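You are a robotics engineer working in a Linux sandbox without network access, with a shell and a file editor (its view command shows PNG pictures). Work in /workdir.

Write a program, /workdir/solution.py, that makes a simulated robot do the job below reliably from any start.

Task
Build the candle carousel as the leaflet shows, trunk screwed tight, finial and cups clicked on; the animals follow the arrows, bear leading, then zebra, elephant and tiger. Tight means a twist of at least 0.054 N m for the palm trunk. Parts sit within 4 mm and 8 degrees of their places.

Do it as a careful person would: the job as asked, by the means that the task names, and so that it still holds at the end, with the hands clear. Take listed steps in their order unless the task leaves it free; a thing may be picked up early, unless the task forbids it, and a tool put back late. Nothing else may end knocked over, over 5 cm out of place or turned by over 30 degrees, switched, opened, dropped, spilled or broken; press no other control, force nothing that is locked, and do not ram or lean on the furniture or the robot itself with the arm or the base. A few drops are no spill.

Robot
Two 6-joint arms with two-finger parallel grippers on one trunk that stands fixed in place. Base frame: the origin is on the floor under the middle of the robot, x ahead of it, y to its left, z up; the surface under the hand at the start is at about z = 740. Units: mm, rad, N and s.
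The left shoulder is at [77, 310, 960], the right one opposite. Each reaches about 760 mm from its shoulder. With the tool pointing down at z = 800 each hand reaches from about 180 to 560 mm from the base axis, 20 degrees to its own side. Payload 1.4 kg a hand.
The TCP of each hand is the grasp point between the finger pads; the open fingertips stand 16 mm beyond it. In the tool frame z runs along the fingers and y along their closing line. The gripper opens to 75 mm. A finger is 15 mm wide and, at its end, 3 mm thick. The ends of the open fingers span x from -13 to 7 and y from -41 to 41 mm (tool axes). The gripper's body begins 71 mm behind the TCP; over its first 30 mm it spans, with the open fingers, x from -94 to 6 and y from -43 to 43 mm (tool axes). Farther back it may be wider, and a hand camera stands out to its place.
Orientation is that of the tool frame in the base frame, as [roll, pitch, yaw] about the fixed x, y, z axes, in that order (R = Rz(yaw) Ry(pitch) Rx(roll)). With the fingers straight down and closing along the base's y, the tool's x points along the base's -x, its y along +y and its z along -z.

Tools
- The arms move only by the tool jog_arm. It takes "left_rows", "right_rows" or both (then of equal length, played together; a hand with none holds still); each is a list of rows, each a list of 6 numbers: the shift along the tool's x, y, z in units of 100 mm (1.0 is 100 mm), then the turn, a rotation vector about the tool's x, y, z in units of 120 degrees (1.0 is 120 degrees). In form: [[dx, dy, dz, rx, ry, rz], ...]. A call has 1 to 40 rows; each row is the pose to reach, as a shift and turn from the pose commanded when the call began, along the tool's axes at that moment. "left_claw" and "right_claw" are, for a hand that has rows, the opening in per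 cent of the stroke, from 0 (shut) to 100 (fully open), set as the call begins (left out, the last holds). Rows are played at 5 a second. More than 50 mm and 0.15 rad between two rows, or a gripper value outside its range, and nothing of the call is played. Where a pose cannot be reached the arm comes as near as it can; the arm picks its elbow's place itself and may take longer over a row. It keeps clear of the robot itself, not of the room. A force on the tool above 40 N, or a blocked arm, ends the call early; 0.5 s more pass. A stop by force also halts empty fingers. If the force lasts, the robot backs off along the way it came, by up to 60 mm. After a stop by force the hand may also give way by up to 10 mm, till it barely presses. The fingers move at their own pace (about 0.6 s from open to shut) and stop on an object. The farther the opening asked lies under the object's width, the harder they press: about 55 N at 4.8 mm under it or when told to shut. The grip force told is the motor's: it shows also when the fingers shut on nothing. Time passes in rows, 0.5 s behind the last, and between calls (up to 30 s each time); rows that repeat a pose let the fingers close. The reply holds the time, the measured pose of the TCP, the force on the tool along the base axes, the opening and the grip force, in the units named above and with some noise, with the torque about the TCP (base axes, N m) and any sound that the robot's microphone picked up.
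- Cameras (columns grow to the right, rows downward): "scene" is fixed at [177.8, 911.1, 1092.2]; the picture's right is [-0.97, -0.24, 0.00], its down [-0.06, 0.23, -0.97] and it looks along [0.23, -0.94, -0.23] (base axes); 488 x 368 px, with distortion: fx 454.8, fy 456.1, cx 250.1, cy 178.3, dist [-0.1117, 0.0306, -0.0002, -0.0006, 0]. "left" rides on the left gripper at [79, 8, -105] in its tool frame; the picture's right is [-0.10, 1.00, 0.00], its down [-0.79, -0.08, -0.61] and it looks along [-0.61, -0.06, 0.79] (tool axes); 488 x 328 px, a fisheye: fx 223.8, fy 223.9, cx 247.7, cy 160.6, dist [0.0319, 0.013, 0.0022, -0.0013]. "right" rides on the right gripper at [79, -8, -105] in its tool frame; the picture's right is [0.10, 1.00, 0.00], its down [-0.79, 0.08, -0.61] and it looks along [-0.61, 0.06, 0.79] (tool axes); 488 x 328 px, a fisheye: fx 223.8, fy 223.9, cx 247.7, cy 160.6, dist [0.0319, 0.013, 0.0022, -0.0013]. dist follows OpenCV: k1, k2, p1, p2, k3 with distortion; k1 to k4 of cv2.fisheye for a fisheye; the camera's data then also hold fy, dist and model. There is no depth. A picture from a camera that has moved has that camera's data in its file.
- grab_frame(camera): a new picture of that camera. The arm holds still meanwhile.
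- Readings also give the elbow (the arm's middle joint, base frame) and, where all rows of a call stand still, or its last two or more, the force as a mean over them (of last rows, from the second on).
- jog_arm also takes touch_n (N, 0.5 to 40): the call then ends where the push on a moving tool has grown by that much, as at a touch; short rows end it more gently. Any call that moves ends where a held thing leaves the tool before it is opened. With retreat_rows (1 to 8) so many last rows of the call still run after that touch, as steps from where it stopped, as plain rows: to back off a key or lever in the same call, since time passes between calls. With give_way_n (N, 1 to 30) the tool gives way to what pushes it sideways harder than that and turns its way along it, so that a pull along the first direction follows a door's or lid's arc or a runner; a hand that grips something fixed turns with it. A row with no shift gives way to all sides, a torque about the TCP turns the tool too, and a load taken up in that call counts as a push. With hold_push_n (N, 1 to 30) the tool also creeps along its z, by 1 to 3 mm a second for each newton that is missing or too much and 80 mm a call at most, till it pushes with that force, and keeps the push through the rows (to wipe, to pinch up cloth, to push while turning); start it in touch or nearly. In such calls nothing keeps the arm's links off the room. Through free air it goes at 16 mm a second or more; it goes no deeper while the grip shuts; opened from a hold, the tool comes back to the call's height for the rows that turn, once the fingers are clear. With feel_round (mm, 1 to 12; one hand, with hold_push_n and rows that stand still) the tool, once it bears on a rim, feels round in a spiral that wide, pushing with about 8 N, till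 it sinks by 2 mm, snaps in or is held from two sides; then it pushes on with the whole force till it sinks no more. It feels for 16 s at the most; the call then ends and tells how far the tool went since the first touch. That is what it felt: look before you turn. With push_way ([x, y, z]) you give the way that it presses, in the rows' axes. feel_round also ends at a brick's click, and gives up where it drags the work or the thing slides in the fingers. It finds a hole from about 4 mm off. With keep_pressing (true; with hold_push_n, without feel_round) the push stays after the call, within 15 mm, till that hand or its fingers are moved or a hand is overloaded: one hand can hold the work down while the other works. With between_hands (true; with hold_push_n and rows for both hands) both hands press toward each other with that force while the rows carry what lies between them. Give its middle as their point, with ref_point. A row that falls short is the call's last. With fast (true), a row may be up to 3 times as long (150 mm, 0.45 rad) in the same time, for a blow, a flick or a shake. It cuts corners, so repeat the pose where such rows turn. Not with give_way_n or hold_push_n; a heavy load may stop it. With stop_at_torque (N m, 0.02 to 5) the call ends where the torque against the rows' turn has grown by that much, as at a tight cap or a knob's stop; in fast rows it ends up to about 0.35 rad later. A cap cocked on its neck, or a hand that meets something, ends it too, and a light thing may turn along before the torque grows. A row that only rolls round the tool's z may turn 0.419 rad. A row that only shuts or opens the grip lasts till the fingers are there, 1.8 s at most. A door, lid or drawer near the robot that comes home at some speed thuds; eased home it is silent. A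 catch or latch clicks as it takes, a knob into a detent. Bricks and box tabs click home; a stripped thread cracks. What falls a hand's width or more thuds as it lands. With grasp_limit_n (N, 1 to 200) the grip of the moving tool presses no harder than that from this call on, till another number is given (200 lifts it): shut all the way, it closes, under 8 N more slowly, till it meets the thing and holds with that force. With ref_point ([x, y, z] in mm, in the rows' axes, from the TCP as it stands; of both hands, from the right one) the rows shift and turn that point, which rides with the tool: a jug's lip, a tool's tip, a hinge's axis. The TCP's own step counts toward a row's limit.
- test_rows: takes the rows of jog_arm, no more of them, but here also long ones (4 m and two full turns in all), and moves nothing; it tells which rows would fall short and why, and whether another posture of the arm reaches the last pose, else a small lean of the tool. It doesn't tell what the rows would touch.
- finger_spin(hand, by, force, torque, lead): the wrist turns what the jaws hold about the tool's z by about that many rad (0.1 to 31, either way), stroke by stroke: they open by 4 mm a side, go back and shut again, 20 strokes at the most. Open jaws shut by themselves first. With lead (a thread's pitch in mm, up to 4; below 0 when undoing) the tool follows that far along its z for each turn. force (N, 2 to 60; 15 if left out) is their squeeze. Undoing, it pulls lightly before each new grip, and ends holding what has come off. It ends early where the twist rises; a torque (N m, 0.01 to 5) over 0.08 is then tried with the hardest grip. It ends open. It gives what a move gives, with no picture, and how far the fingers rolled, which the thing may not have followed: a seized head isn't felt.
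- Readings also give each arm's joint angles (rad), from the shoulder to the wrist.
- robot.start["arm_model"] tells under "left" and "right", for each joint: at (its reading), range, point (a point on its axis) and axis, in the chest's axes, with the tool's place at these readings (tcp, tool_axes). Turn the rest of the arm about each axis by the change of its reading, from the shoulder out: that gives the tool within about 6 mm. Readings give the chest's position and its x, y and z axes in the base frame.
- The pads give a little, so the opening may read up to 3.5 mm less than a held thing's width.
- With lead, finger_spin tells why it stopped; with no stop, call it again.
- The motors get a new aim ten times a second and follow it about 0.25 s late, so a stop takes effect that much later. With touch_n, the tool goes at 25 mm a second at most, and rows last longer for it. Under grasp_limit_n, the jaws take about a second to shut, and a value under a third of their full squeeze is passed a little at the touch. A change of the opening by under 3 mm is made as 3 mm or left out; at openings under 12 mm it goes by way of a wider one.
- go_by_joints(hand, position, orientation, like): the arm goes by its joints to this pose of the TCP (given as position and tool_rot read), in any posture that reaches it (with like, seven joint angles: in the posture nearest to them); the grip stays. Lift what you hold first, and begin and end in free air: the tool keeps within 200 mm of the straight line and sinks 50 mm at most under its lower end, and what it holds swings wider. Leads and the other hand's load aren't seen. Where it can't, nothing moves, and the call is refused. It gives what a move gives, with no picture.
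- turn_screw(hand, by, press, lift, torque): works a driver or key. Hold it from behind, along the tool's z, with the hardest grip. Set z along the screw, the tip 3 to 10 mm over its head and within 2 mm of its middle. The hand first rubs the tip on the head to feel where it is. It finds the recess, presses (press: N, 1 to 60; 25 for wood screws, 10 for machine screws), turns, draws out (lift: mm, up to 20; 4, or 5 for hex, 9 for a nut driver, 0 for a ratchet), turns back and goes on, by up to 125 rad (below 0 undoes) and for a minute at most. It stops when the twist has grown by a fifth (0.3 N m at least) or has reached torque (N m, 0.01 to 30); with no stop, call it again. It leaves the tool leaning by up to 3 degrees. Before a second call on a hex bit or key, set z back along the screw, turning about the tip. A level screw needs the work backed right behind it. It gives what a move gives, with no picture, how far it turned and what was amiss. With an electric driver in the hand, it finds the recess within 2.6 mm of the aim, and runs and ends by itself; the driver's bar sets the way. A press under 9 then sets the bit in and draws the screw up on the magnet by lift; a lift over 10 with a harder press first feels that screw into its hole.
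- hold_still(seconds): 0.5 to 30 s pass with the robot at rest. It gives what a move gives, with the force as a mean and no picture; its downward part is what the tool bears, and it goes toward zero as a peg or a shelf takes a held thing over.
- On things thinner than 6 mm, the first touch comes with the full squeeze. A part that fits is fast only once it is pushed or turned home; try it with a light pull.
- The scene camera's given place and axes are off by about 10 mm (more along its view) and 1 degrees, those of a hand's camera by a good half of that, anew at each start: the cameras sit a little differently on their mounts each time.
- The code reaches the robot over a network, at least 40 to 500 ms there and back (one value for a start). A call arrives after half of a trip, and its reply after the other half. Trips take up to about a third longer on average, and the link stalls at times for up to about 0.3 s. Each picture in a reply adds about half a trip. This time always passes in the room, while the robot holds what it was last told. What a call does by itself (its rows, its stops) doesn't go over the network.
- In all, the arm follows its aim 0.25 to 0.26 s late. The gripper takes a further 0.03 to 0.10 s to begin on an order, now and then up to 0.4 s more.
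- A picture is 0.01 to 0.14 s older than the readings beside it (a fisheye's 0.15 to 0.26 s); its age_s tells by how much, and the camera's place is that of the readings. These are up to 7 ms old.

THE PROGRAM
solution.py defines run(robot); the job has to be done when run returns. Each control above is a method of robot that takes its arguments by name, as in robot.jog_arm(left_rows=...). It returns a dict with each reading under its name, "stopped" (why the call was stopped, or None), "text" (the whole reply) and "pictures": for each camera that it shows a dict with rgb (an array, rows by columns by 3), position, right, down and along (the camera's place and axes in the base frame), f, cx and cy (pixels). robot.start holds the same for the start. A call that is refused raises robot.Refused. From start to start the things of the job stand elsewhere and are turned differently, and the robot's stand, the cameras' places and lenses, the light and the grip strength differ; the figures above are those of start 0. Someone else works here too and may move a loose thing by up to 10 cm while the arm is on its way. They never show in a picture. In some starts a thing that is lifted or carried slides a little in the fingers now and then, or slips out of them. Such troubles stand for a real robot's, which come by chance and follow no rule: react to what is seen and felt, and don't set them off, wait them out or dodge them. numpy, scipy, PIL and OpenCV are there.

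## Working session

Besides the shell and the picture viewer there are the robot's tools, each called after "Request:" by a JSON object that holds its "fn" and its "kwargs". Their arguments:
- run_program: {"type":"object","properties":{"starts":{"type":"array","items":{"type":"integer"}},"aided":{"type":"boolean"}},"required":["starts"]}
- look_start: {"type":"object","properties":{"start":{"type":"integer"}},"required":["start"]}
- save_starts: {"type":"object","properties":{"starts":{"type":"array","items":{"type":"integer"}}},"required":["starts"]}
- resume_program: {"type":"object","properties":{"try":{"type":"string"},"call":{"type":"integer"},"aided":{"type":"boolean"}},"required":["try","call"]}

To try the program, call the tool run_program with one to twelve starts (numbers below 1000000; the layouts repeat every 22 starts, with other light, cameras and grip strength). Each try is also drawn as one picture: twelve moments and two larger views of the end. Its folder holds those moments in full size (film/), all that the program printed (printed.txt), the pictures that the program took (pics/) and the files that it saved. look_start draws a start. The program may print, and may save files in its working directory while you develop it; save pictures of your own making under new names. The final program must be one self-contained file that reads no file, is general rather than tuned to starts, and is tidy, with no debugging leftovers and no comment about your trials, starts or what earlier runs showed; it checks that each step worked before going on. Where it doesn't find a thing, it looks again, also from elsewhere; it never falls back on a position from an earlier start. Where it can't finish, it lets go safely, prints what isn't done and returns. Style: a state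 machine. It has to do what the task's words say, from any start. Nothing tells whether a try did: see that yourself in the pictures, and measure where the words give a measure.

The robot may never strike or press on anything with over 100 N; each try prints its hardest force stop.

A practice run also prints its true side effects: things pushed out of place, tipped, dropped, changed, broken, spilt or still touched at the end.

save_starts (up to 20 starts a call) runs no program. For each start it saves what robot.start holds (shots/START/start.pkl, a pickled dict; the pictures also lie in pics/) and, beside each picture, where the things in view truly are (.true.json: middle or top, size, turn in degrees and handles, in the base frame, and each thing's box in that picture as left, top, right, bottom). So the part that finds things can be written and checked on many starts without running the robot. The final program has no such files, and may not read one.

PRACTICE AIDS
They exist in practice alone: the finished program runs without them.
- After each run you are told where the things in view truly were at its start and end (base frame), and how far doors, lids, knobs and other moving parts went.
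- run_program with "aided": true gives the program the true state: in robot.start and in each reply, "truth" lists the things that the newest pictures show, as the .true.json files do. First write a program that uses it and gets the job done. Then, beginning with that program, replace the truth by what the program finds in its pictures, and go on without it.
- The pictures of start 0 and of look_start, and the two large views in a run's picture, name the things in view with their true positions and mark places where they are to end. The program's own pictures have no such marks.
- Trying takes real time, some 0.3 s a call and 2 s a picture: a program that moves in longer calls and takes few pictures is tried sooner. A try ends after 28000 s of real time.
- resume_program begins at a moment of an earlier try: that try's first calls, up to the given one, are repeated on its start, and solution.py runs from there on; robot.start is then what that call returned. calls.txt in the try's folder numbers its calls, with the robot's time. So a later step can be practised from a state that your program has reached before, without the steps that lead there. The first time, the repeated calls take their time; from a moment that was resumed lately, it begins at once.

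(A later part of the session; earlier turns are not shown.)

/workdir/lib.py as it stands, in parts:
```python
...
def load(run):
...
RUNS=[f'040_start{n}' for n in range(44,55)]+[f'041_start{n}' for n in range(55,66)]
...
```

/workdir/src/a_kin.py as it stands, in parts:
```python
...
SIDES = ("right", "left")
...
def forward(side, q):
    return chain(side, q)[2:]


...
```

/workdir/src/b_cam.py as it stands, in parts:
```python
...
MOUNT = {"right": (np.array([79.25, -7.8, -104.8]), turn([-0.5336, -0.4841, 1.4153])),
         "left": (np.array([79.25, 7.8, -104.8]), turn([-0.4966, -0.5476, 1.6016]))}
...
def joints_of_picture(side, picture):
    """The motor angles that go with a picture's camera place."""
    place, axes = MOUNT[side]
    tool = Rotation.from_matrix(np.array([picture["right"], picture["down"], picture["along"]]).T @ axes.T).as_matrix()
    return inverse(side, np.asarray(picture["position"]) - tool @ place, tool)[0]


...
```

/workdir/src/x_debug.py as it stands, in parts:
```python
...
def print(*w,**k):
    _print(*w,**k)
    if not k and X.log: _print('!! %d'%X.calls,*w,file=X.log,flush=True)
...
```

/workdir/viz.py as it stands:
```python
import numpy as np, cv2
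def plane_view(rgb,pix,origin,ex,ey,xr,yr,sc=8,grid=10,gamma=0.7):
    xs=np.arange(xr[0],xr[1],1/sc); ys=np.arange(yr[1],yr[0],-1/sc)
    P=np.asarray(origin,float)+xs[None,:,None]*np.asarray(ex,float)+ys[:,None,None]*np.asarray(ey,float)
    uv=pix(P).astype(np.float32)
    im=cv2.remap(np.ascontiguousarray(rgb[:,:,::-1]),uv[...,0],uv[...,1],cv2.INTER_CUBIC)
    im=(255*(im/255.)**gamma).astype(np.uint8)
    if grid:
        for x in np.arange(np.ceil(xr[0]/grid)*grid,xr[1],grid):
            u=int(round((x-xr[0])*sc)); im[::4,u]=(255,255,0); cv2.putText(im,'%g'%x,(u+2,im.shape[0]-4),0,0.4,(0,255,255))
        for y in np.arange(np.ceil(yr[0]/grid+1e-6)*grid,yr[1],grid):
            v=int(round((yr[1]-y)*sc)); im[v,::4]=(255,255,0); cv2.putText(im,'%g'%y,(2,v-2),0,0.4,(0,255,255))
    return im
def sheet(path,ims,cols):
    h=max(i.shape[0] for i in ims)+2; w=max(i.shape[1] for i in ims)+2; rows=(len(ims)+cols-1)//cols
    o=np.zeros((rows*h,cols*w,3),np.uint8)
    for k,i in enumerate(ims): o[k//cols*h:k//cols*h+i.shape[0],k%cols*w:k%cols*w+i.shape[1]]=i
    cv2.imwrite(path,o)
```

```bash
cd /workdir; ls runs/*/log.pkl | tail -3; python3 - <<'EOF'
from lib import *
f=sorted(glob.glob('runs/*/log.pkl'))[-1]; L=pickle.load(open(f,'rb')); E=[];J=[]
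for r in L:
    if r.get('pictures') and len(r['pictures'])==1:
        s=list(r['pictures'])[0]; p=r['pictures'][s]; q=joints_of_picture(s,p); tcp,tool=forward(s,q)
        if s+'_position' in r:
            x=r[s+'_joint angles']; way=1 if s=='right' else -1; j=np.array([way*x[0],x[1],x[3]-np.pi/2,x[4]-np.pi/2,-way*(x[5]-np.pi/2),-way*x[6]])
            E.append((np.array(r[s+'_position'])-tcp)@tool); J.append((forward(s,j)[0]-tcp)@tool)
print(len(E),np.mean(E,0),np.std(E,0),np.mean(J,0),np.std(J,0)); print(r.keys(), p['position'],p['right'])
V=[]
for run in RUNS:
    K,v=pickle.load(open(f'runs/{run}/found.pkl','rb')); V+=[x[6:9]@MOUNT[s][1] for x,s in zip(v,SIDES)]
print(np.mean(V,0),np.std(V,0),np.abs(V).max(0))
EOF
```

```text
runs/006_start11/log.pkl
runs/006_start17/log.pkl
runs/006_start4/log.pkl
0 nan nan nan nan
dict_keys(['stopped', 'text', 't', 'left_position', 'left_tool_rot', 'left_contact_force', 'left_moment', 'left_width', 'left_grasp_force', 'left_joint angles', 'left_elbow', 'right_position', 'right_tool_rot', 'right_contact_force', 'right_moment', 'right_width', 'right_grasp_force', 'right_joint angles', 'right_elbow', "right joints allow a turn about the tool's z of", 'chest position', 'chest axes', 'truth', 'pictures', 'cmd', 'mtag']) [ 301.8  248.6 1020.6] [0.98 0.2  0.07]
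[ 1.7   0.63 -0.5 ] [3.35 3.29 7.52] [ 8.93  7.52 16.02]
numpy/_core/fromnumeric.py:3860: RuntimeWarning: Mean of empty slice.
  return _methods._mean(a, axis=axis, dtype=dtype,
numpy/_core/_methods.py:144: RuntimeWarning: invalid value encountered in scalar divide
  ret = ret.dtype.type(ret / rcount)
numpy/_core/_methods.py:222: RuntimeWarning: Degrees of freedom <= 0 for slice
  ret = _var(a, axis=axis, dtype=dtype, out=out, ddof=ddof,
numpy/_core/_methods.py:180: RuntimeWarning: invalid value encountered in divide
  arrmean = um.true_divide(arrmean, div, out=arrmean,
numpy/_core/_methods.py:214: RuntimeWarning: invalid value encountered in scalar divide
  ret = ret.dtype.type(ret / rcount)
```

```bash
cd /workdir; python3 - <<'EOF' 2>&1 | tail -8
from lib import *
f=sorted(glob.glob('runs/*/log.pkl'))[-1]; L=pickle.load(open(f,'rb')); E=[];J=[]
prev=None
for r in L:
    if 'cmd' in r: prev=r
    elif r.get('pictures') and len(r['pictures'])==1 and prev:
        s=list(r['pictures'])[0]; p=r['pictures'][s]; q=joints_of_picture(s,p); tcp,tool=forward(s,q)
        x=prev[s+'_joint angles']; way=1 if s=='right' else -1; j=np.array([way*x[0],x[1],x[3]-np.pi/2,x[4]-np.pi/2,-way*(x[5]-np.pi/2),-way*x[6]])
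        E.append((np.array(prev[s+'_position'])-tcp)@tool); J.append((forward(s,j)[0]-tcp)@tool); k=r
print(len(E),np.median(E,0),np.std(E,0),np.median(J,0),np.std(J,0)); print(k.keys(), repr(p['position']),repr(p['right']))
print(np.array(E)[:6])
EOF
cat runs/048_start76/pics/009_right.json | tr -d ' \n' | cut -c1-500
```

```text
44 [-0.04 -0.06  0.56] [0.37 0.44 0.51] [ 0.01 -0.08  0.57] [0.38 0.5  0.48]
dict_keys(['stopped', 'text', 'taken', 'truth', 'pictures', 'tag', 'reading']) array([ 301.8,  248.6, 1020.6]) array([0.98, 0.2 , 0.07])
[[-0.13 -0.07 -0.43]
 [-0.29 -0.36  0.1 ]
 [-0.02 -0.22 -0.07]
 [-0.21 -0.06 -0.1 ]
 [ 0.39  0.07 -0.5 ]
 [ 0.16  0.   -0.46]]
{"position":[347.7,-337.1,1046.6],"right":[-0.1014,0.9948,-0.006],"down":[0.7772,0.083,0.6238],"along":[0.621,0.0586,-0.7816],"f":223.8,"cx":247.7,"cy":160.6,"fy":223.9,"dist":[0.0319,0.013,0.0022,-0.0013],"model":"fisheye","age_s":0.251}
```

```bash
cd /workdir && ls && wc -l src/*.py && cat mk.sh && cat src/a_kin.py src/b_cam.py
```

```text
__pycache__
an1.py
an2.py
an3.py
ba.py
base_x.py
cal0.py
colours.pkl
dry.py
exp
f1.py
f2.py
f3.py
fitm.py
g1.py
g10.py
g11.py
g12.py
g13.py
g14.py
g15.py
g16.py
g2.py
g3.py
g4.py
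g5.py
g6.py
g7.py
g8.py
g9.py
geo.py
h1.py
h10.py
h11.py
h12.py
h1a.txt
h1b.txt
h2.py
h3.py
h4.py
h5.py
h6.py
h7.py
h8.py
h9.py
i1.py
i2.py
i3.py
i4.py
i5.py
i6.py
i7.py
i8.py
i9.py
j1.py
j2.py
j3.py
j4.py
k1.pkl
k1.py
k2.py
k3.py
k4.py
kin.py
lib.py
m1.py
m2.py
m3.py
m4.py
m5.py
m6.py
m7.py
m8.py
m9.py
mk.sh
opt.json
pics
plot.py
prof.py
runs
see.py
shots
solution.py
src
src_old1
src_old2
start0
tab.py
up.py
v
viz.py
   140 src/a_kin.py
   130 src/b_cam.py
   137 src/c_cal.py
   205 src/d_parts.py
   165 src/e_fit.py
    64 src/e_paint.py
   218 src/e_see.py
   162 src/f_arm.py
   236 src/g_room.py
   289 src/h_plan.py
    92 src/j_stock.py
   196 src/k_hand.py
   305 src/m_main.py
    66 src/x_debug.py
  2405 total
#!/bin/bash
cd /workdir
if [ "$1" = final ]; then cat src/[a-w]_*.py | grep -v '^ *trace(' | grep -v '# DBG$' > solution.py; else cat src/[a-w]_*.py src/x_debug.py $2 > solution.py; fi
python3 -m py_compile solution.py && echo built $(wc -l < solution.py)
"""Builds the candle carousel.

The hands' cameras survey the table, which also calibrates the arms.  A state machine then takes the
leaflet's steps in turn: it plans a hold, picks the part, sets it on its seat, fastens it and checks it.
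"""
from collections import Counter
from functools import cache, partial

import cv2
import numpy as np
from scipy import linalg, ndimage, optimize, sparse
from scipy.spatial.transform import Rotation

cv2.setNumThreads(1)

# ---------------------------------------------------------------- geometry

UP = np.array([0.0, 0.0, 1.0])
DOWN = np.diag([-1.0, 1.0, -1.0])
TABLE = 740.0


def rotation(axis, angle):
    """Rotations about a base axis, one for each angle."""
    i, j = (axis + 1) % 3, (axis + 2) % 3
    m = np.zeros(np.shape(angle) + (3, 3))
    m[..., axis, axis], m[..., i, i], m[..., j, j] = 1, np.cos(angle), np.cos(angle)
    m[..., j, i], m[..., i, j] = np.sin(angle), -np.sin(angle)
    return m


rot_x, rot_y, rot_z = (partial(rotation, axis) for axis in range(3))


def turn(vector):
    return Rotation.from_rotvec(vector).as_matrix()


def turn_between(a, b):
    """The rotation vector, in base axes, that takes orientation a to b."""
    return Rotation.from_matrix(b @ a.mT).as_rotvec()


def wrap(angle, period=2 * np.pi):
    return (angle + period / 2) % period - period / 2


def norm(v):
    return np.sqrt(np.einsum("...i,...i", v, v))


def unit(v):
    return v / np.maximum(norm(v), 1e-9)[..., None]


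def heading(angle):
    return rot_z(angle)[..., 0]


def bearing(v):
    return np.arctan2(v[..., 1], v[..., 0])


def skew(v):
    o = np.zeros(len(v))
    return np.stack([o, -v[:, 2], v[:, 1], v[:, 2], o, -v[:, 0], -v[:, 1], v[:, 0], o], 1).reshape(-1, 3, 3)


def tool_axes(yaw, pitch, roll=0.0):
    """Fingers down, swung forward by pitch and facing yaw (rad)."""
    return rot_z(yaw) @ rot_y(-pitch) @ rot_x(roll) @ DOWN


# -------------------------------------------------------------- kinematics

SIDES = ("right", "left")
SHOULDER = {"right": np.array([60.0, -300.0, 960.0]), "left": np.array([60.0, 300.0, 960.0])}
UPPER_ARM, FOREARM, FOREARM_BEND, WRIST_LINK = 264.0, np.hypot(245, 60), np.arctan2(245, 60), 74.0
WRIST_TO_TCP = np.array([44.0, 0.0, 166.3])
JOINT_LOW = np.array([-2.5, -1.535, -1.535, -3.106, -1.535, -2.059])
JOINT_HIGH = np.array([2.5, 2.059, 1.483, -0.035, 1.535, 2.059])


def chain(side, q):
    """Joint origins, joint axes, TCP and tool axes for six joint angles, or for rows of them."""
    q = np.moveaxis(q, -1, 0)
    swing = rot_z(q[0])
    link = swing @ rot_y(q[1] + q[2] + q[3])
    shoulder = SHOULDER[side] + 20 * swing[..., 0]
    elbow = shoulder + UPPER_ARM * (swing @ rot_y(q[1]))[..., 2]
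    hinge = elbow + FOREARM * (swing @ rot_y(q[1] + q[2] + FOREARM_BEND))[..., 2]
    wrist = hinge - WRIST_LINK * link[..., 2]
    axes = link @ rot_x(q[4]) @ rot_z(q[5]) @ DOWN
    return (np.stack([shoulder - 20 * swing[..., 0], shoulder, elbow, hinge, wrist, wrist], -2),
            np.stack([swing[..., 2], *[swing[..., 1]] * 3, link[..., 0], -axes[..., 2]], -2),
            wrist + axes @ WRIST_TO_TCP, axes)


def forward(side, q):
    return chain(side, q)[2:]


def jacobian(side, q, point=None):
    """Shift of a point that rides with the tool, and its turn, for each joint."""
    origins, joint_axes, tcp, _ = chain(side, q)
    levers = (tcp if point is None else point)[..., None, :] - origins
    return np.concatenate([np.cross(joint_axes, levers), joint_axes], -1).mT


def inverse(side, position, axes):
    """Joint angles for poses, with the reach (mm) left over."""
    wrist = position - axes @ WRIST_TO_TCP - SHOULDER[side]
    q0 = np.arctan2(wrist[..., 1], wrist[..., 0])
    c, s = np.cos(q0)[..., None], np.sin(q0)[..., None]
    m = axes @ DOWN
    ahead, across = c * m[..., 0, :] + s * m[..., 1, :], c * m[..., 1, :] - s * m[..., 0, :]
    lean = np.arctan2(ahead[..., 2], m[..., 2, 2])
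    x = np.hypot(wrist[..., 0], wrist[..., 1]) - 20 + WRIST_LINK * np.sin(lean)
    z = wrist[..., 2] + WRIST_LINK * np.cos(lean)
    span = np.hypot(x, z)
    bend = np.arccos(np.clip((span ** 2 - UPPER_ARM ** 2 - FOREARM ** 2) / (2 * UPPER_ARM * FOREARM), -1, 1))
    q1 = np.arctan2(x, z) - np.arctan2(FOREARM * np.sin(bend), UPPER_ARM + FOREARM * np.cos(bend))
    q2 = bend - FOREARM_BEND
    q = np.stack([q0, q1, q2, lean - q1 - q2, np.arcsin(np.clip(-across[..., 2], -1, 1)),
                  np.arctan2(across[..., 0], across[..., 1])], -1)
    return q, UPPER_ARM + FOREARM - span


def travel_left(q):
    """How far (rad) the joint that is nearest to a stop still has to go."""
    return np.minimum(q - JOINT_LOW, JOINT_HIGH - q).min(-1)


def holding_torques(side, q):
    """Rough torques (N m) with which the joints bear the arm's weight."""
    origins, joint_axes, _, axes = chain(side, q)
    masses = ((1.5, origins[..., 1:3, :].mean(-2), 2), (1.0, origins[..., 2:4, :].mean(-2), 3),
              (0.8, origins[..., 4, :], 4), (0.7, origins[..., 4, :] + 70 * axes[..., 2], 6))
    return sum(9.81e-3 * mass * np.cross(joint_axes, centre[..., None, :] - origins)[..., 2] * (np.arange(6) < joints)
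               for mass, centre, joints in masses)

# ----------------------------------------------------------------- cameras

MOUNT = {"right": (np.array([79.25, -7.8, -104.8]), turn([-0.5336, -0.4841, 1.4153])),
         "left": (np.array([79.25, 7.8, -104.8]), turn([-0.4966, -0.5476, 1.6016]))}
SAG = np.array([0.0, 0.65, 0.3, 6.0, 20.0, 0.0]) * 1e-3   # rad per N m of holding torque
PLAY = 2.0e-3                                            # backlash of the first joint, rad


class Lens:
    """The fisheye model of a hand camera."""

    def __init__(self, picture):
        self.focal = np.array([picture["f"], picture["fy"]])
        self.centre = np.array([picture["cx"], picture["cy"]])
        self.terms = np.r_[np.asarray(picture["dist"])[::-1], 1.0]
        self.size = np.array(picture["rgb"].shape[1::-1])
        self.angles = np.linspace(0, 1.5, 1500)
        self.radii = self.angles * np.polyval(self.terms, self.angles ** 2)

    def pixels(self, points):
        r = np.maximum(np.hypot(points[..., 0], points[..., 1]), 1e-9)
        angle = np.minimum(np.arctan2(r, points[..., 2]), 1.5)
        scale = angle * np.polyval(self.terms, angle * angle) / r
        return self.centre + self.focal * points[..., :2] * scale[..., None]

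    def rays(self, pixels):
        flat = (pixels - self.centre) / self.focal
        r = np.maximum(norm(flat), 1e-9)
        angle = np.interp(r, self.radii, self.angles)
        return np.concatenate([flat * (np.sin(angle) / r)[..., None], np.cos(angle)[..., None]], -1)


class Calibration:
    """How one arm's joints, camera and shoulder truly sit, against what is read.

    Its values: six joint offsets, the camera's shift and twist on its mount, the TCP's
    error in the middle of the arm's range, and the tilt of the whole arm about that point.
    """

    SPREAD = np.r_[0.012, 0.008, 0.008, 0.045, 0.04, 0.025, [5.0] * 3, [0.008] * 3, [3.0] * 3, 0.005, 0.007]
    USUAL = np.r_[np.zeros(16), -0.006]

    def __init__(self, side):
        self.side, self.values, self.table_hue = side, self.USUAL.copy(), None
        self.middle = SHOULDER[side] + [260, 0, 0]
        self.lever = jacobian(side, inverse(side, self.middle, DOWN)[0])[:3]

    def stand(self):
        return self.values[12:15] - self.lever @ self.values[:6]

    def tilt(self):
        return turn(np.r_[self.values[15:], 0.0])

    def true_joints(self, q):
        return q + self.values[:6] - SAG * holding_torques(self.side, q)

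    def motor_joints(self, q):
        return q - self.values[:6] + SAG * holding_torques(self.side, q)

    def forward(self, true_joints):
        position, axes = forward(self.side, true_joints)
        return self.middle + (position + self.stand() - self.middle) @ self.tilt().T, self.tilt() @ axes

    def inverse(self, position, axes):
        return inverse(self.side, (position - self.middle) @ self.tilt() + self.middle - self.stand(), self.tilt().T @ axes)

    def mount(self):
        place, axes = MOUNT[self.side]
        return place + self.values[6:9], turn(self.values[9:12]) @ axes


class Shot:
    """A hand camera's picture and where the hand was when it was taken."""

    def __init__(self, rgb, lens, calibration, joints, width):
        self.rgb, self.lens, self.calibration, self.joints, self.width = rgb, lens, calibration, joints, width
        self.side = calibration.side
        self.slack, self.paints = np.zeros(6), None
        self.covered = hand_mask(self, 3)
        self.locate()

    def locate(self):
        self.true_joints = self.calibration.true_joints(self.joints) + self.slack
        self.tcp, self.tool = self.calibration.forward(self.true_joints)
        place, axes = self.calibration.mount()
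        self.place, self.axes = self.tcp + self.tool @ place, self.tool @ axes

    def pixels(self, points):
        return self.lens.pixels((points - self.place) @ self.axes)

    def rays(self, pixels):
        return self.lens.rays(pixels) @ self.axes.T

    def on_level(self, pixels, z):
        rays = self.rays(pixels)
        return self.place + rays * ((z - self.place[2]) / np.minimum(rays[..., 2], -1e-3))[..., None]


def joints_of_picture(side, picture):
    """The motor angles that go with a picture's camera place."""
    place, axes = MOUNT[side]
    tool = Rotation.from_matrix(np.array([picture["right"], picture["down"], picture["along"]]).T @ axes.T).as_matrix()
    return inverse(side, np.asarray(picture["position"]) - tool @ place, tool)[0]


# A finger in slices: z along the tool, its back's x, its thickness.  Its front lies at x = FINGER_FRONT.
FINGER = np.array([[15.0, -4, 2.5], [5, -13, 3.8], [-15, -30, 7], [-28, -43, 12.5], [-42, -61, 18], [-55, -88, 23], [-72, -94, 23]])
FINGER_FRONT = 7.0


def disc(radius):
    return cv2.getStructuringElement(cv2.MORPH_ELLIPSE, (2 * radius + 1,) * 2)


def hand_mask(shot, margin):
    """The pixels that the picture's own hand, or the rim of the lens, covers."""
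    place, axes = shot.calibration.mount()
    blocks = [[(x, y, z) for x in np.linspace(-94, 7, 4) for y in np.linspace(-45, 45, 7) for z in (-67, -100, -140)]]
    for side in (-1, 1):
        for pair in zip(FINGER, FINGER[1:]):
            blocks.append([(x, side * (shot.width / 2 + y), z) for z, back, thick in pair
                           for x, y in ((FINGER_FRONT, 0), (FINGER_FRONT, thick), (back, 0), (back, 3))])
    mask = np.zeros(shot.rgb.shape[:2], np.uint8)
    for block in blocks:
        outline = cv2.convexHull(shot.lens.pixels((np.array(block) - place) @ axes).astype(np.float32))
        cv2.fillConvexPoly(mask, np.round(outline * 16).astype(np.int32), 1, shift=4)
    rows, columns = np.ogrid[:mask.shape[0], :mask.shape[1]]
    mask |= np.hypot(columns - shot.lens.centre[0], rows - shot.lens.centre[1]) > 1.1 * shot.lens.focal[0]
    return cv2.dilate(mask, disc(margin)) > 0
```

```bash
cd /workdir && cat src/c_cal.py src/d_parts.py
```

```text
# -------------------------------------------------------- self-calibration

JOINT_SLACK = np.array([0.8, 0.5, 0.5, 0.5, 0.6, 0.5]) * 1e-3


def features(shot):
    """Rays and descriptors of the corners that a picture shows beside the hand."""
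    sift = cv2.SIFT_create(contrastThreshold=0.015, enable_precise_upscale=True)
    points, codes = sift.detectAndCompute(cv2.cvtColor(shot.rgb, cv2.COLOR_RGB2GRAY),
                                          (~hand_mask(shot, 6)).astype(np.uint8))
    small = [i for i, point in enumerate(points) if point.size < 10]
    if len(small) < 2:
        return np.tile(UP, (2, 1)), np.zeros((2, 128), np.float32)
    codes = codes[small]
    return shot.lens.rays(np.array([points[i].pt for i in small])), np.sqrt(codes / codes.sum(1, keepdims=True))


def match_features(codes):
    """Pairs of feature numbers that look alike, counted through all pictures."""
    first = np.cumsum([0] + [len(c) for c in codes])
    pairs = []
    for i in range(len(codes)):
        for j in range(i):
            alike = codes[i] @ codes[j].T
            rows, best = np.arange(len(alike)), alike.argmax(1)
            mutual = alike.argmax(0)[best] == rows
            score = alike[rows, best]
            alike[rows, best] = 0
            good = mutual & (1 - score < 0.55 * (1 - alike.max(1)))
            pairs.append(np.stack([first[i] + rows[good], first[j] + best[good]], 1))
    return np.vstack(pairs)


def link_tracks(shots, shot_of, rays, pairs, tolerance):
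    """Joins the pairs whose rays meet into points seen thrice or more."""
    origins = np.array([s.place for s in shots])[shot_of]
    ways = np.einsum("nij,nj->ni", np.array([s.axes for s in shots])[shot_of], rays)
    a, b = pairs.T
    normal, base = np.cross(ways[a], ways[b]), origins[b] - origins[a]
    square = np.maximum((normal ** 2).sum(1), 1e-9)
    along_a = (np.cross(base, ways[b]) * normal).sum(1) / square
    along_b = (np.cross(base, ways[a]) * normal).sum(1) / square
    end_a, end_b = origins[a] + ways[a] * along_a[:, None], origins[b] + ways[b] * along_b[:, None]
    meet = ((np.minimum(along_a, along_b) > 60) & (np.maximum(along_a, along_b) < 1000)
            & (norm(end_a - end_b) < tolerance * (along_a + along_b) / 2) & (end_a[:, 2] > TABLE - 20 - 800 * tolerance))
    graph = sparse.coo_matrix((np.ones(meet.sum()), (a[meet], b[meet])), shape=(len(rays),) * 2)
    label = sparse.csgraph.connected_components(graph, directed=False)[1]
    key = label * len(shots) + shot_of
    keep = np.bincount(key)[key] == 1
    keep &= np.bincount(label[keep], minlength=label.max() + 1)[label] >= 3
    point_of = np.unique(label[keep], return_inverse=True)[1]
    across = np.eye(3) - ways[keep, :, None] * ways[keep, None]
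    matrices = sum_by(point_of, across) + 1e-6 * np.eye(3)
    targets = sum_by(point_of, np.einsum("nij,nj->ni", across, origins[keep]))
    return keep, point_of, np.linalg.solve(matrices, targets[..., None])[..., 0]


def sum_by(index, values, count=None):
    total = np.zeros((count or index.max() + 1,) + values.shape[1:])
    np.add.at(total, index, values)
    return total


def adjust_bundle(shots, calibrations, shot_of, point_of, rays, points, scale):
    """One Gauss-Newton step on the calibrations, the pictures' joints and the points."""
    count, focal = len(shots), shots[0].lens.focal[0]
    to_point = points[point_of] - np.array([s.place for s in shots])[shot_of]
    way = unit(to_point)
    seen = np.einsum("nij,nj->ni", np.array([s.axes for s in shots])[shot_of], rays)
    error = (way - seen) * focal
    weight = (1 / (1 + (norm(error) / scale) ** 2) / max(0.7 * scale, 0.5))[:, None, None]
    by_point = weight * (np.eye(3) - way[:, :, None] * way[:, None]) * (focal / norm(to_point))[:, None, None]
    by_camera = np.concatenate([-by_point, weight * skew(seen) * focal], 2)
    weighted = error[..., None] * weight
    point_inverse = np.linalg.inv(sum_by(point_of, by_point.mT @ by_point) + 1e-6 * np.eye(3))
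    point_slope = sum_by(point_of, by_point.mT @ weighted)[..., 0]
    coupling = np.zeros((count, 6, len(points), 3))
    coupling[shot_of, :, point_of, :] = by_camera.mT @ by_point
    eased = np.einsum("apj,pjk->apk", coupling.reshape(6 * count, -1, 3), point_inverse).reshape(6 * count, -1)
    coupling = coupling.reshape(6 * count, -1)
    normal = linalg.block_diag(*sum_by(shot_of, by_camera.mT @ by_camera, count)) - eased @ coupling.T
    slope = sum_by(shot_of, by_camera.mT @ weighted, count).ravel() - eased @ point_slope.ravel()

    size = len(Calibration.USUAL)
    link = np.zeros((6 * count, 2 * size + 6 * count))
    for i, shot in enumerate(shots):
        calibration = shot.calibration
        tcp, tool = forward(shot.side, shot.true_joints)
        by_joint = jacobian(shot.side, shot.true_joints, tcp + tool @ calibration.mount()[0])
        by_tilt = np.vstack([np.cross(np.eye(2, 3), shot.place - calibration.middle).T, np.eye(3, 2)])
        by_value = np.hstack([by_joint, np.kron(np.eye(2), shot.tool), np.eye(6, 3), by_tilt])
        by_value[:3, :6] -= calibration.lever
        first = size * SIDES.index(shot.side)
        link[6 * i:6 * i + 6, first:first + size] = by_value
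        link[6 * i:6 * i + 6, 2 * size + 6 * i:2 * size + 6 * i + 6] = by_joint
    state = np.concatenate([c.values for c in calibrations] + [s.slack for s in shots])
    usual = np.r_[np.tile(Calibration.USUAL, 2), np.zeros(6 * count)]
    prior = np.r_[np.tile(Calibration.SPREAD, 2), np.tile(JOINT_SLACK, count)] ** -2
    step = -np.linalg.solve(link.T @ normal @ link + np.diag(prior), link.T @ slope + prior * (state - usual))
    state += step
    for calibration, values in zip(calibrations, state[:2 * size].reshape(2, size)):
        calibration.values = values
    for shot, slack in zip(shots, state[2 * size:].reshape(count, 6)):
        shot.slack = slack
        shot.locate()
    pull = point_slope + (coupling.T @ (link @ step)).reshape(-1, 3)
    return points - np.einsum("pjk,pk->pj", point_inverse, pull), norm(error)


def calibrate(shots, calibrations):
    """Fits both arms' calibrations to the pictures; gives each picture's count of agreeing corners."""
    rays, codes = zip(*(features(s) for s in shots))
    shot_of = np.repeat(np.arange(len(shots)), [len(r) for r in rays])
    rays, pairs = np.vstack(rays), match_features(codes)
    for tolerance, scales in ((0.12, (30, 20, 12, 8, 5, 3, 2)), (0.012, (2, 1.5, 1, 1, 1))):
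        keep, point_of, points = link_tracks(shots, shot_of, rays, pairs, tolerance)
        for scale in scales:
            points, error = adjust_bundle(shots, calibrations, shot_of[keep], point_of, rays[keep], points, scale)
    return np.bincount(shot_of[keep][error < 1], minlength=len(shots))


def level(shots, calibrations, feet):
    """Tilts and lifts both arms' frames so that points known to lie on the table do; gives that plane."""
    design = np.c_[np.ones(len(feet)), feet[:, :2] - [450, -100]]
    weights = np.ones(len(feet))
    for _ in range(6):
        weighted = design.T * weights / 0.5 ** 2
        plane = np.linalg.solve(weighted @ design + np.diag(np.array([6.0, 0.01, 0.01]) ** -2), weighted @ (feet[:, 2] - TABLE))
        weights = 1 / (1 + (feet[:, 2] - TABLE - design @ plane) ** 2)
    tilt, pivot = np.array([-plane[2], plane[1], 0.0]), np.array([450, -100, TABLE + plane[0]])
    for calibration in calibrations:
        calibration.values[12:15] += np.cross(tilt, calibration.middle - pivot) - plane[0] * UP
        calibration.values[15:] += tilt[:2]
    for shot in shots:
        shot.locate()
    return plane

# ------------------------------------------------------------------ shapes

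class Solid:
    """An anticlockwise outline in x and z, spun round z or drawn out to both sides along y."""

    CELL, BORDER = 0.25, 24.0

    def __init__(self, outline, half_width=None, at=(0, 0, 0), plain=False):
        self.outline, self.half_width, self.at = np.array(outline, float), half_width, np.array(at, float)
        whole = self.outline
        if half_width is None and whole[:, 0].min() == 0:
            whole = np.where(whole[:, :1] == 0, whole - [3, 0], whole)
        self.low, self.high = whole.min(0) - self.BORDER, whole.max(0) + self.BORDER
        inside = np.zeros(np.ceil((self.high - self.low) / self.CELL).astype(int)[::-1] + 1, np.uint8)
        cv2.fillPoly(inside, [np.round((whole - self.low) / self.CELL * 16).astype(np.int32)], 1, shift=4)
        outer, inner = (cv2.distanceTransform(m, cv2.DIST_L2, cv2.DIST_MASK_PRECISE) for m in (1 - inside, inside))
        self.field = (outer - inner + inside) * self.CELL
        self.edges = np.zeros((0, 4, 3)) if plain else self.spun_edges() if half_width is None else self.drawn_edges()
        self.edges[:, 0] += self.at
        reach = np.abs(self.outline[:, 0]).max()
        across = reach if half_width is None else half_width
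        self.box = self.at + [[-reach, -across, self.outline[:, 1].min()], [reach, across, self.outline[:, 1].max()]]

    def skin(self, spacing):
        """Points spread over its surface."""
        points = []
        for start, run, _, _ in self.sides():
            for point in np.linspace(start, start + run, int(np.ceil(norm(run) / spacing)), endpoint=False):
                if self.half_width is None:
                    count = 4 * int(np.ceil(point[0] * np.pi / 2 / spacing)) or 1
                    points += list(rot_z(np.arange(count) * 2 * np.pi / count) @ point)
                else:
                    points += [point + [0, y, 0] for y in (-self.half_width, self.half_width)]
        return self.at + points

    def sides(self):
        """For each side of the outline: its start and run, its normal and that of the side before."""
        start = np.insert(self.outline, 1, 0, axis=1)
        run = np.roll(start, -1, 0) - start
        normal = unit(np.cross(run, [0, 1, 0])) * -1
        return zip(start, run, normal, np.roll(normal, 1, 0))

    def spun_edges(self):
        """Bits of edge as rows of: middle, run, and the normals of the two faces that meet there."""
        count = int(np.clip(self.outline[:, 0].max() * 5, 24, 160))
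        step = 2 * np.pi / count
        bits = []
        for start, run, normal, before in self.sides():
            if start[0] > 0:
                bits.append([start, [0, start[0] * step, 0], normal, before])
            if run[2] != 0 and start[0] + run[0] / 2 > 0:
                bits += [[p, r, rot_z(step / 2) @ normal, rot_z(-step / 2) @ normal] for p, r in cut(start, run)]
        return np.vstack([np.array(bits) @ rot_z(step * k).T for k in range(count)])

    def drawn_edges(self):
        out = np.array([0.0, 1.0, 0.0])
        bits = []
        for start, run, normal, before in self.sides():
            bits += [[p, r, normal, before] for p, r in cut(start - self.half_width * out, 2 * self.half_width * out)]
            for way in (out, -out):
                bits += [[p, r, normal, way] for p, r in cut(start + self.half_width * way, run)]
        return np.array(bits)

    def distance(self, points):
        p = points - self.at
        flat = np.stack([np.hypot(p[:, 0], p[:, 1]) if self.half_width is None else p[:, 0], p[:, 2]], 1)
        near = np.clip(flat, self.low, self.high)
        column, row = ((near - self.low) / self.CELL + 0.5).astype(int).T
        distance = self.field[row, column] + norm(flat - near)
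        if self.half_width is None:
            return distance
        beside = np.abs(p[:, 1]) - self.half_width
        return np.where(np.minimum(distance, beside) > 0, np.hypot(distance, beside), np.maximum(distance, beside))


def cut(start, run):
    """A straight line in bits, each as its middle and its run."""
    count = int(np.clip(np.ceil(norm(run) / 1.3), 1, 50))
    return [(start + run * (k + 0.5) / count, run / count) for k in range(count)]


def drawing(corners, z):
    """The edges of a closed figure on a level face."""
    start = np.insert(np.array(corners, float), 2, z, axis=1)
    return np.array([[p, r, UP, UP] for a, b in zip(start, np.roll(start, -1, 0)) for p, r in cut(a, b - a)])


def rod(radius, top, bottom=0.0, **rest):
    return Solid([(0, bottom), (radius, bottom), (radius, top), (0, top)], **rest)


def tube(radius, bore, top):
    return Solid([(bore, 0), (radius, 0), (radius, top), (bore, top)])


def pin(radius, top, bottom, bevel, **rest):
    return Solid([(0, bottom), (radius, bottom), (radius, top - bevel), (radius - bevel, top), (0, top)], **rest)


def block(length, width, height, **rest):
    return Solid([(-length / 2, 0), (length / 2, 0), (length / 2, height), (-length / 2, height)], width / 2, **rest)


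class Shape:
    """Solids and drawn figures that make up a part; its origin is the middle of its underside."""

    def __init__(self, *solids, figures=()):
        self.solids = solids
        self.edges = np.vstack([s.edges for s in solids] + list(figures))
        bend = (self.edges[:, 2] * self.edges[:, 3]).sum(1)
        self.sharp = (bend < 0.8) | (np.arange(len(bend)) >= sum(len(s.edges) for s in solids))
        self.box = np.array([np.min([s.box[0] for s in solids], 0), np.max([s.box[1] for s in solids], 0)])
        self.height = self.box[1, 2]
        self.skins = [s.skin(6 + norm(np.ptp(self.box, axis=0)) / 25) for s in solids]
        self.skin = np.vstack(self.skins)

    def distance(self, points):
        return np.min([s.distance(points) for s in self.solids], 0)


def animal(outline):
    return Shape(block(30, 16, 8), Solid(outline, 6.0))


QUARTERS = np.arange(4) * np.pi / 2
BASE_TOP, STUD_RADIUS, STUD_TOP = 18.0, 78.0, 27.0
DISC_TOP, POCKET_FLOOR, POCKET_RADIUS, HUB_TOP = 11.0, 4.0, 36.0, 33.5
WOOD_TOP = 68.0
RACK_TOP, RACK_FLOOR = 18.0, 8.0
POCKET = np.array([[-8.3, -15.3], [8.3, -15.3], [8.3, 15.3], [-8.3, 15.3]]) + [POCKET_RADIUS, 0]

RACK_HOLES = np.array([[x, -25.0] for x in (-102.5, -52.5, -2.5, 47.5)])
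CIRCLE = np.array([heading(a)[:2] for a in np.arange(20) * np.pi / 10])

SHAPES = {
    "rack": Shape(block(249, 92, RACK_TOP), figures=[drawing(9.3 * CIRCLE + hole, RACK_TOP) for hole in RACK_HOLES]),
    "base": Shape(Solid([(0, 0), (98, 0), (98, 13), (93, BASE_TOP), (0, BASE_TOP)]), pin(3, 60, BASE_TOP, 1),
                  *(pin(3, STUD_TOP, BASE_TOP, 0.8, at=STUD_RADIUS * heading(a + np.pi / 4)) for a in QUARTERS)),
    "collar": Shape(tube(10, 3.25, 16)),
    "turntable": Shape(rod(54, DISC_TOP), pin(10, HUB_TOP, DISC_TOP, 0.6), pin(3, 43, HUB_TOP, 0.8),
                       figures=[drawing(POCKET @ rot_z(a)[:2, :2].T, DISC_TOP) for a in QUARTERS]),
    "bear": animal([(-14.3, 8), (-5.5, 8), (-5, 15), (3, 15.5), (3.5, 8), (12, 8), (11.5, 20), (22, 23), (22.2, 25),
                    (20.5, 28.5), (16.5, 30), (15, 35), (12, 35.3), (10, 32.5), (4, 35.5), (-8, 34.8), (-15.3, 30.5),
                    (-16.5, 18.5)]),
    "zebra": animal([(-14, 8), (-8.8, 8), (-8, 21.2), (5.8, 21.2), (6.6, 8), (11.2, 8), (11.5, 24.2), (14.4, 34),
                     (19.6, 30.5), (22, 33.2), (12.2, 45.5), (4.7, 33), (-11, 33), (-13.8, 31), (-16.2, 26),
                     (-17.2, 19.3), (-14.3, 21.2)]),
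    "elephant": animal([(-15, 8), (-7.2, 8), (-6.5, 17.3), (2.2, 17.2), (2.5, 8), (9.6, 8), (10, 23.2), (15.6, 24.2),
                        (17.4, 11.7), (21, 11.7), (22.2, 22.7), (20.5, 33.5), (15.2, 39.8), (8.4, 40.4), (3.5, 37.5),
                        (-8.2, 37.8), (-15, 33.5), (-17.4, 24.7)]),
    "tiger": animal([(-13.5, 8), (-7.9, 8), (-6.9, 17.2), (6.7, 17.2), (7.7, 8), (13.3, 8), (13.4, 21.5), (19, 22.5),
                     (22, 25.5), (21.3, 29.5), (18, 32), (16.5, 34.5), (11, 29.5), (-12.5, 28.7), (-16, 27.8),
                     (-18.4, 35.6), (-20.7, 34.6), (-18.4, 25.3), (-14.5, 22.8)]),
    "trunk": Shape(rod(8.6, WOOD_TOP), pin(3, 130, WOOD_TOP, 1)),
    "crown": Shape(tube(8, 3.3, 22), rod(36, 9, plain=True)),
    "fan": Shape(tube(11, 3.3, 28), rod(66, 13, plain=True)),
    "finial": Shape(Solid([(3.2, 0), (9, 0), (9, 3), (6, 4.5), (6, 7), (8, 10), (9.7, 12.7), (10.2, 15.5), (9.7, 18.3),
                           (8, 21.2), (5.5, 23.4), (2.8, 25.2), (0, 27.5), (0, 10), (3.2, 10)])),
    "cup": Shape(Solid([(3.2, 0), (8.2, 0), (8.2, 11), (14, 12.5), (14, 13.7), (8.7, 12.8), (8.7, 30), (6.9, 30), (6.9, 14), (0, 14),
                        (0, 10), (3.2, 10)])),
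    "candle": Shape(Solid([(0, 0), (6.5, 0), (6.5, 53), (1.5, 62), (0, 62)])),
}
FAN_ON_ROD = Shape(*SHAPES["fan"].solids, pin(3, 38, 28, 1))


class Thing:
    """A shape at a place."""

    def __init__(self, name, position, axes=np.eye(3), shape=None):
        self.name, self.position, self.axes = name, np.array(position, float), axes
        self.shape = shape or SHAPES[name]
        self.seat, self.fast = None, False

    def point(self, local):
        return self.position + np.asarray(local, float) @ self.axes.T

    def middle(self):
        return self.point(self.shape.box.mean(0))

    def yaw(self):
        return bearing(self.axes[:, 0])

    def moved(self, position=None, axes=None):
        return Thing(self.name, self.position if position is None else position,
                     self.axes if axes is None else axes, self.shape)

    def take(self, other):
        """Adopts another's pose."""
        self.position, self.axes = other.position, other.axes

    def bounds(self):
        skin = self.axes @ self.shape.skin.T
        return self.position + skin.min(1) - 1, self.position + skin.max(1) + 1

    def distance(self, points, limit):
        """How far each of some points lies outside it, up to the limit."""
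        limit, near = np.broadcast_to(limit, len(points)), np.arange(len(points))
        low, high = self.bounds()
        for k in (2, 1, 0):
            near = near[np.abs(points[near, k] - (low[k] + high[k]) / 2) < (high[k] - low[k]) / 2 + limit[near]]
        distance = limit.astype(float)
        if len(near):
            distance[near] = np.minimum(self.shape.distance((points[near] - self.position) @ self.axes), limit[near])
        return distance
```

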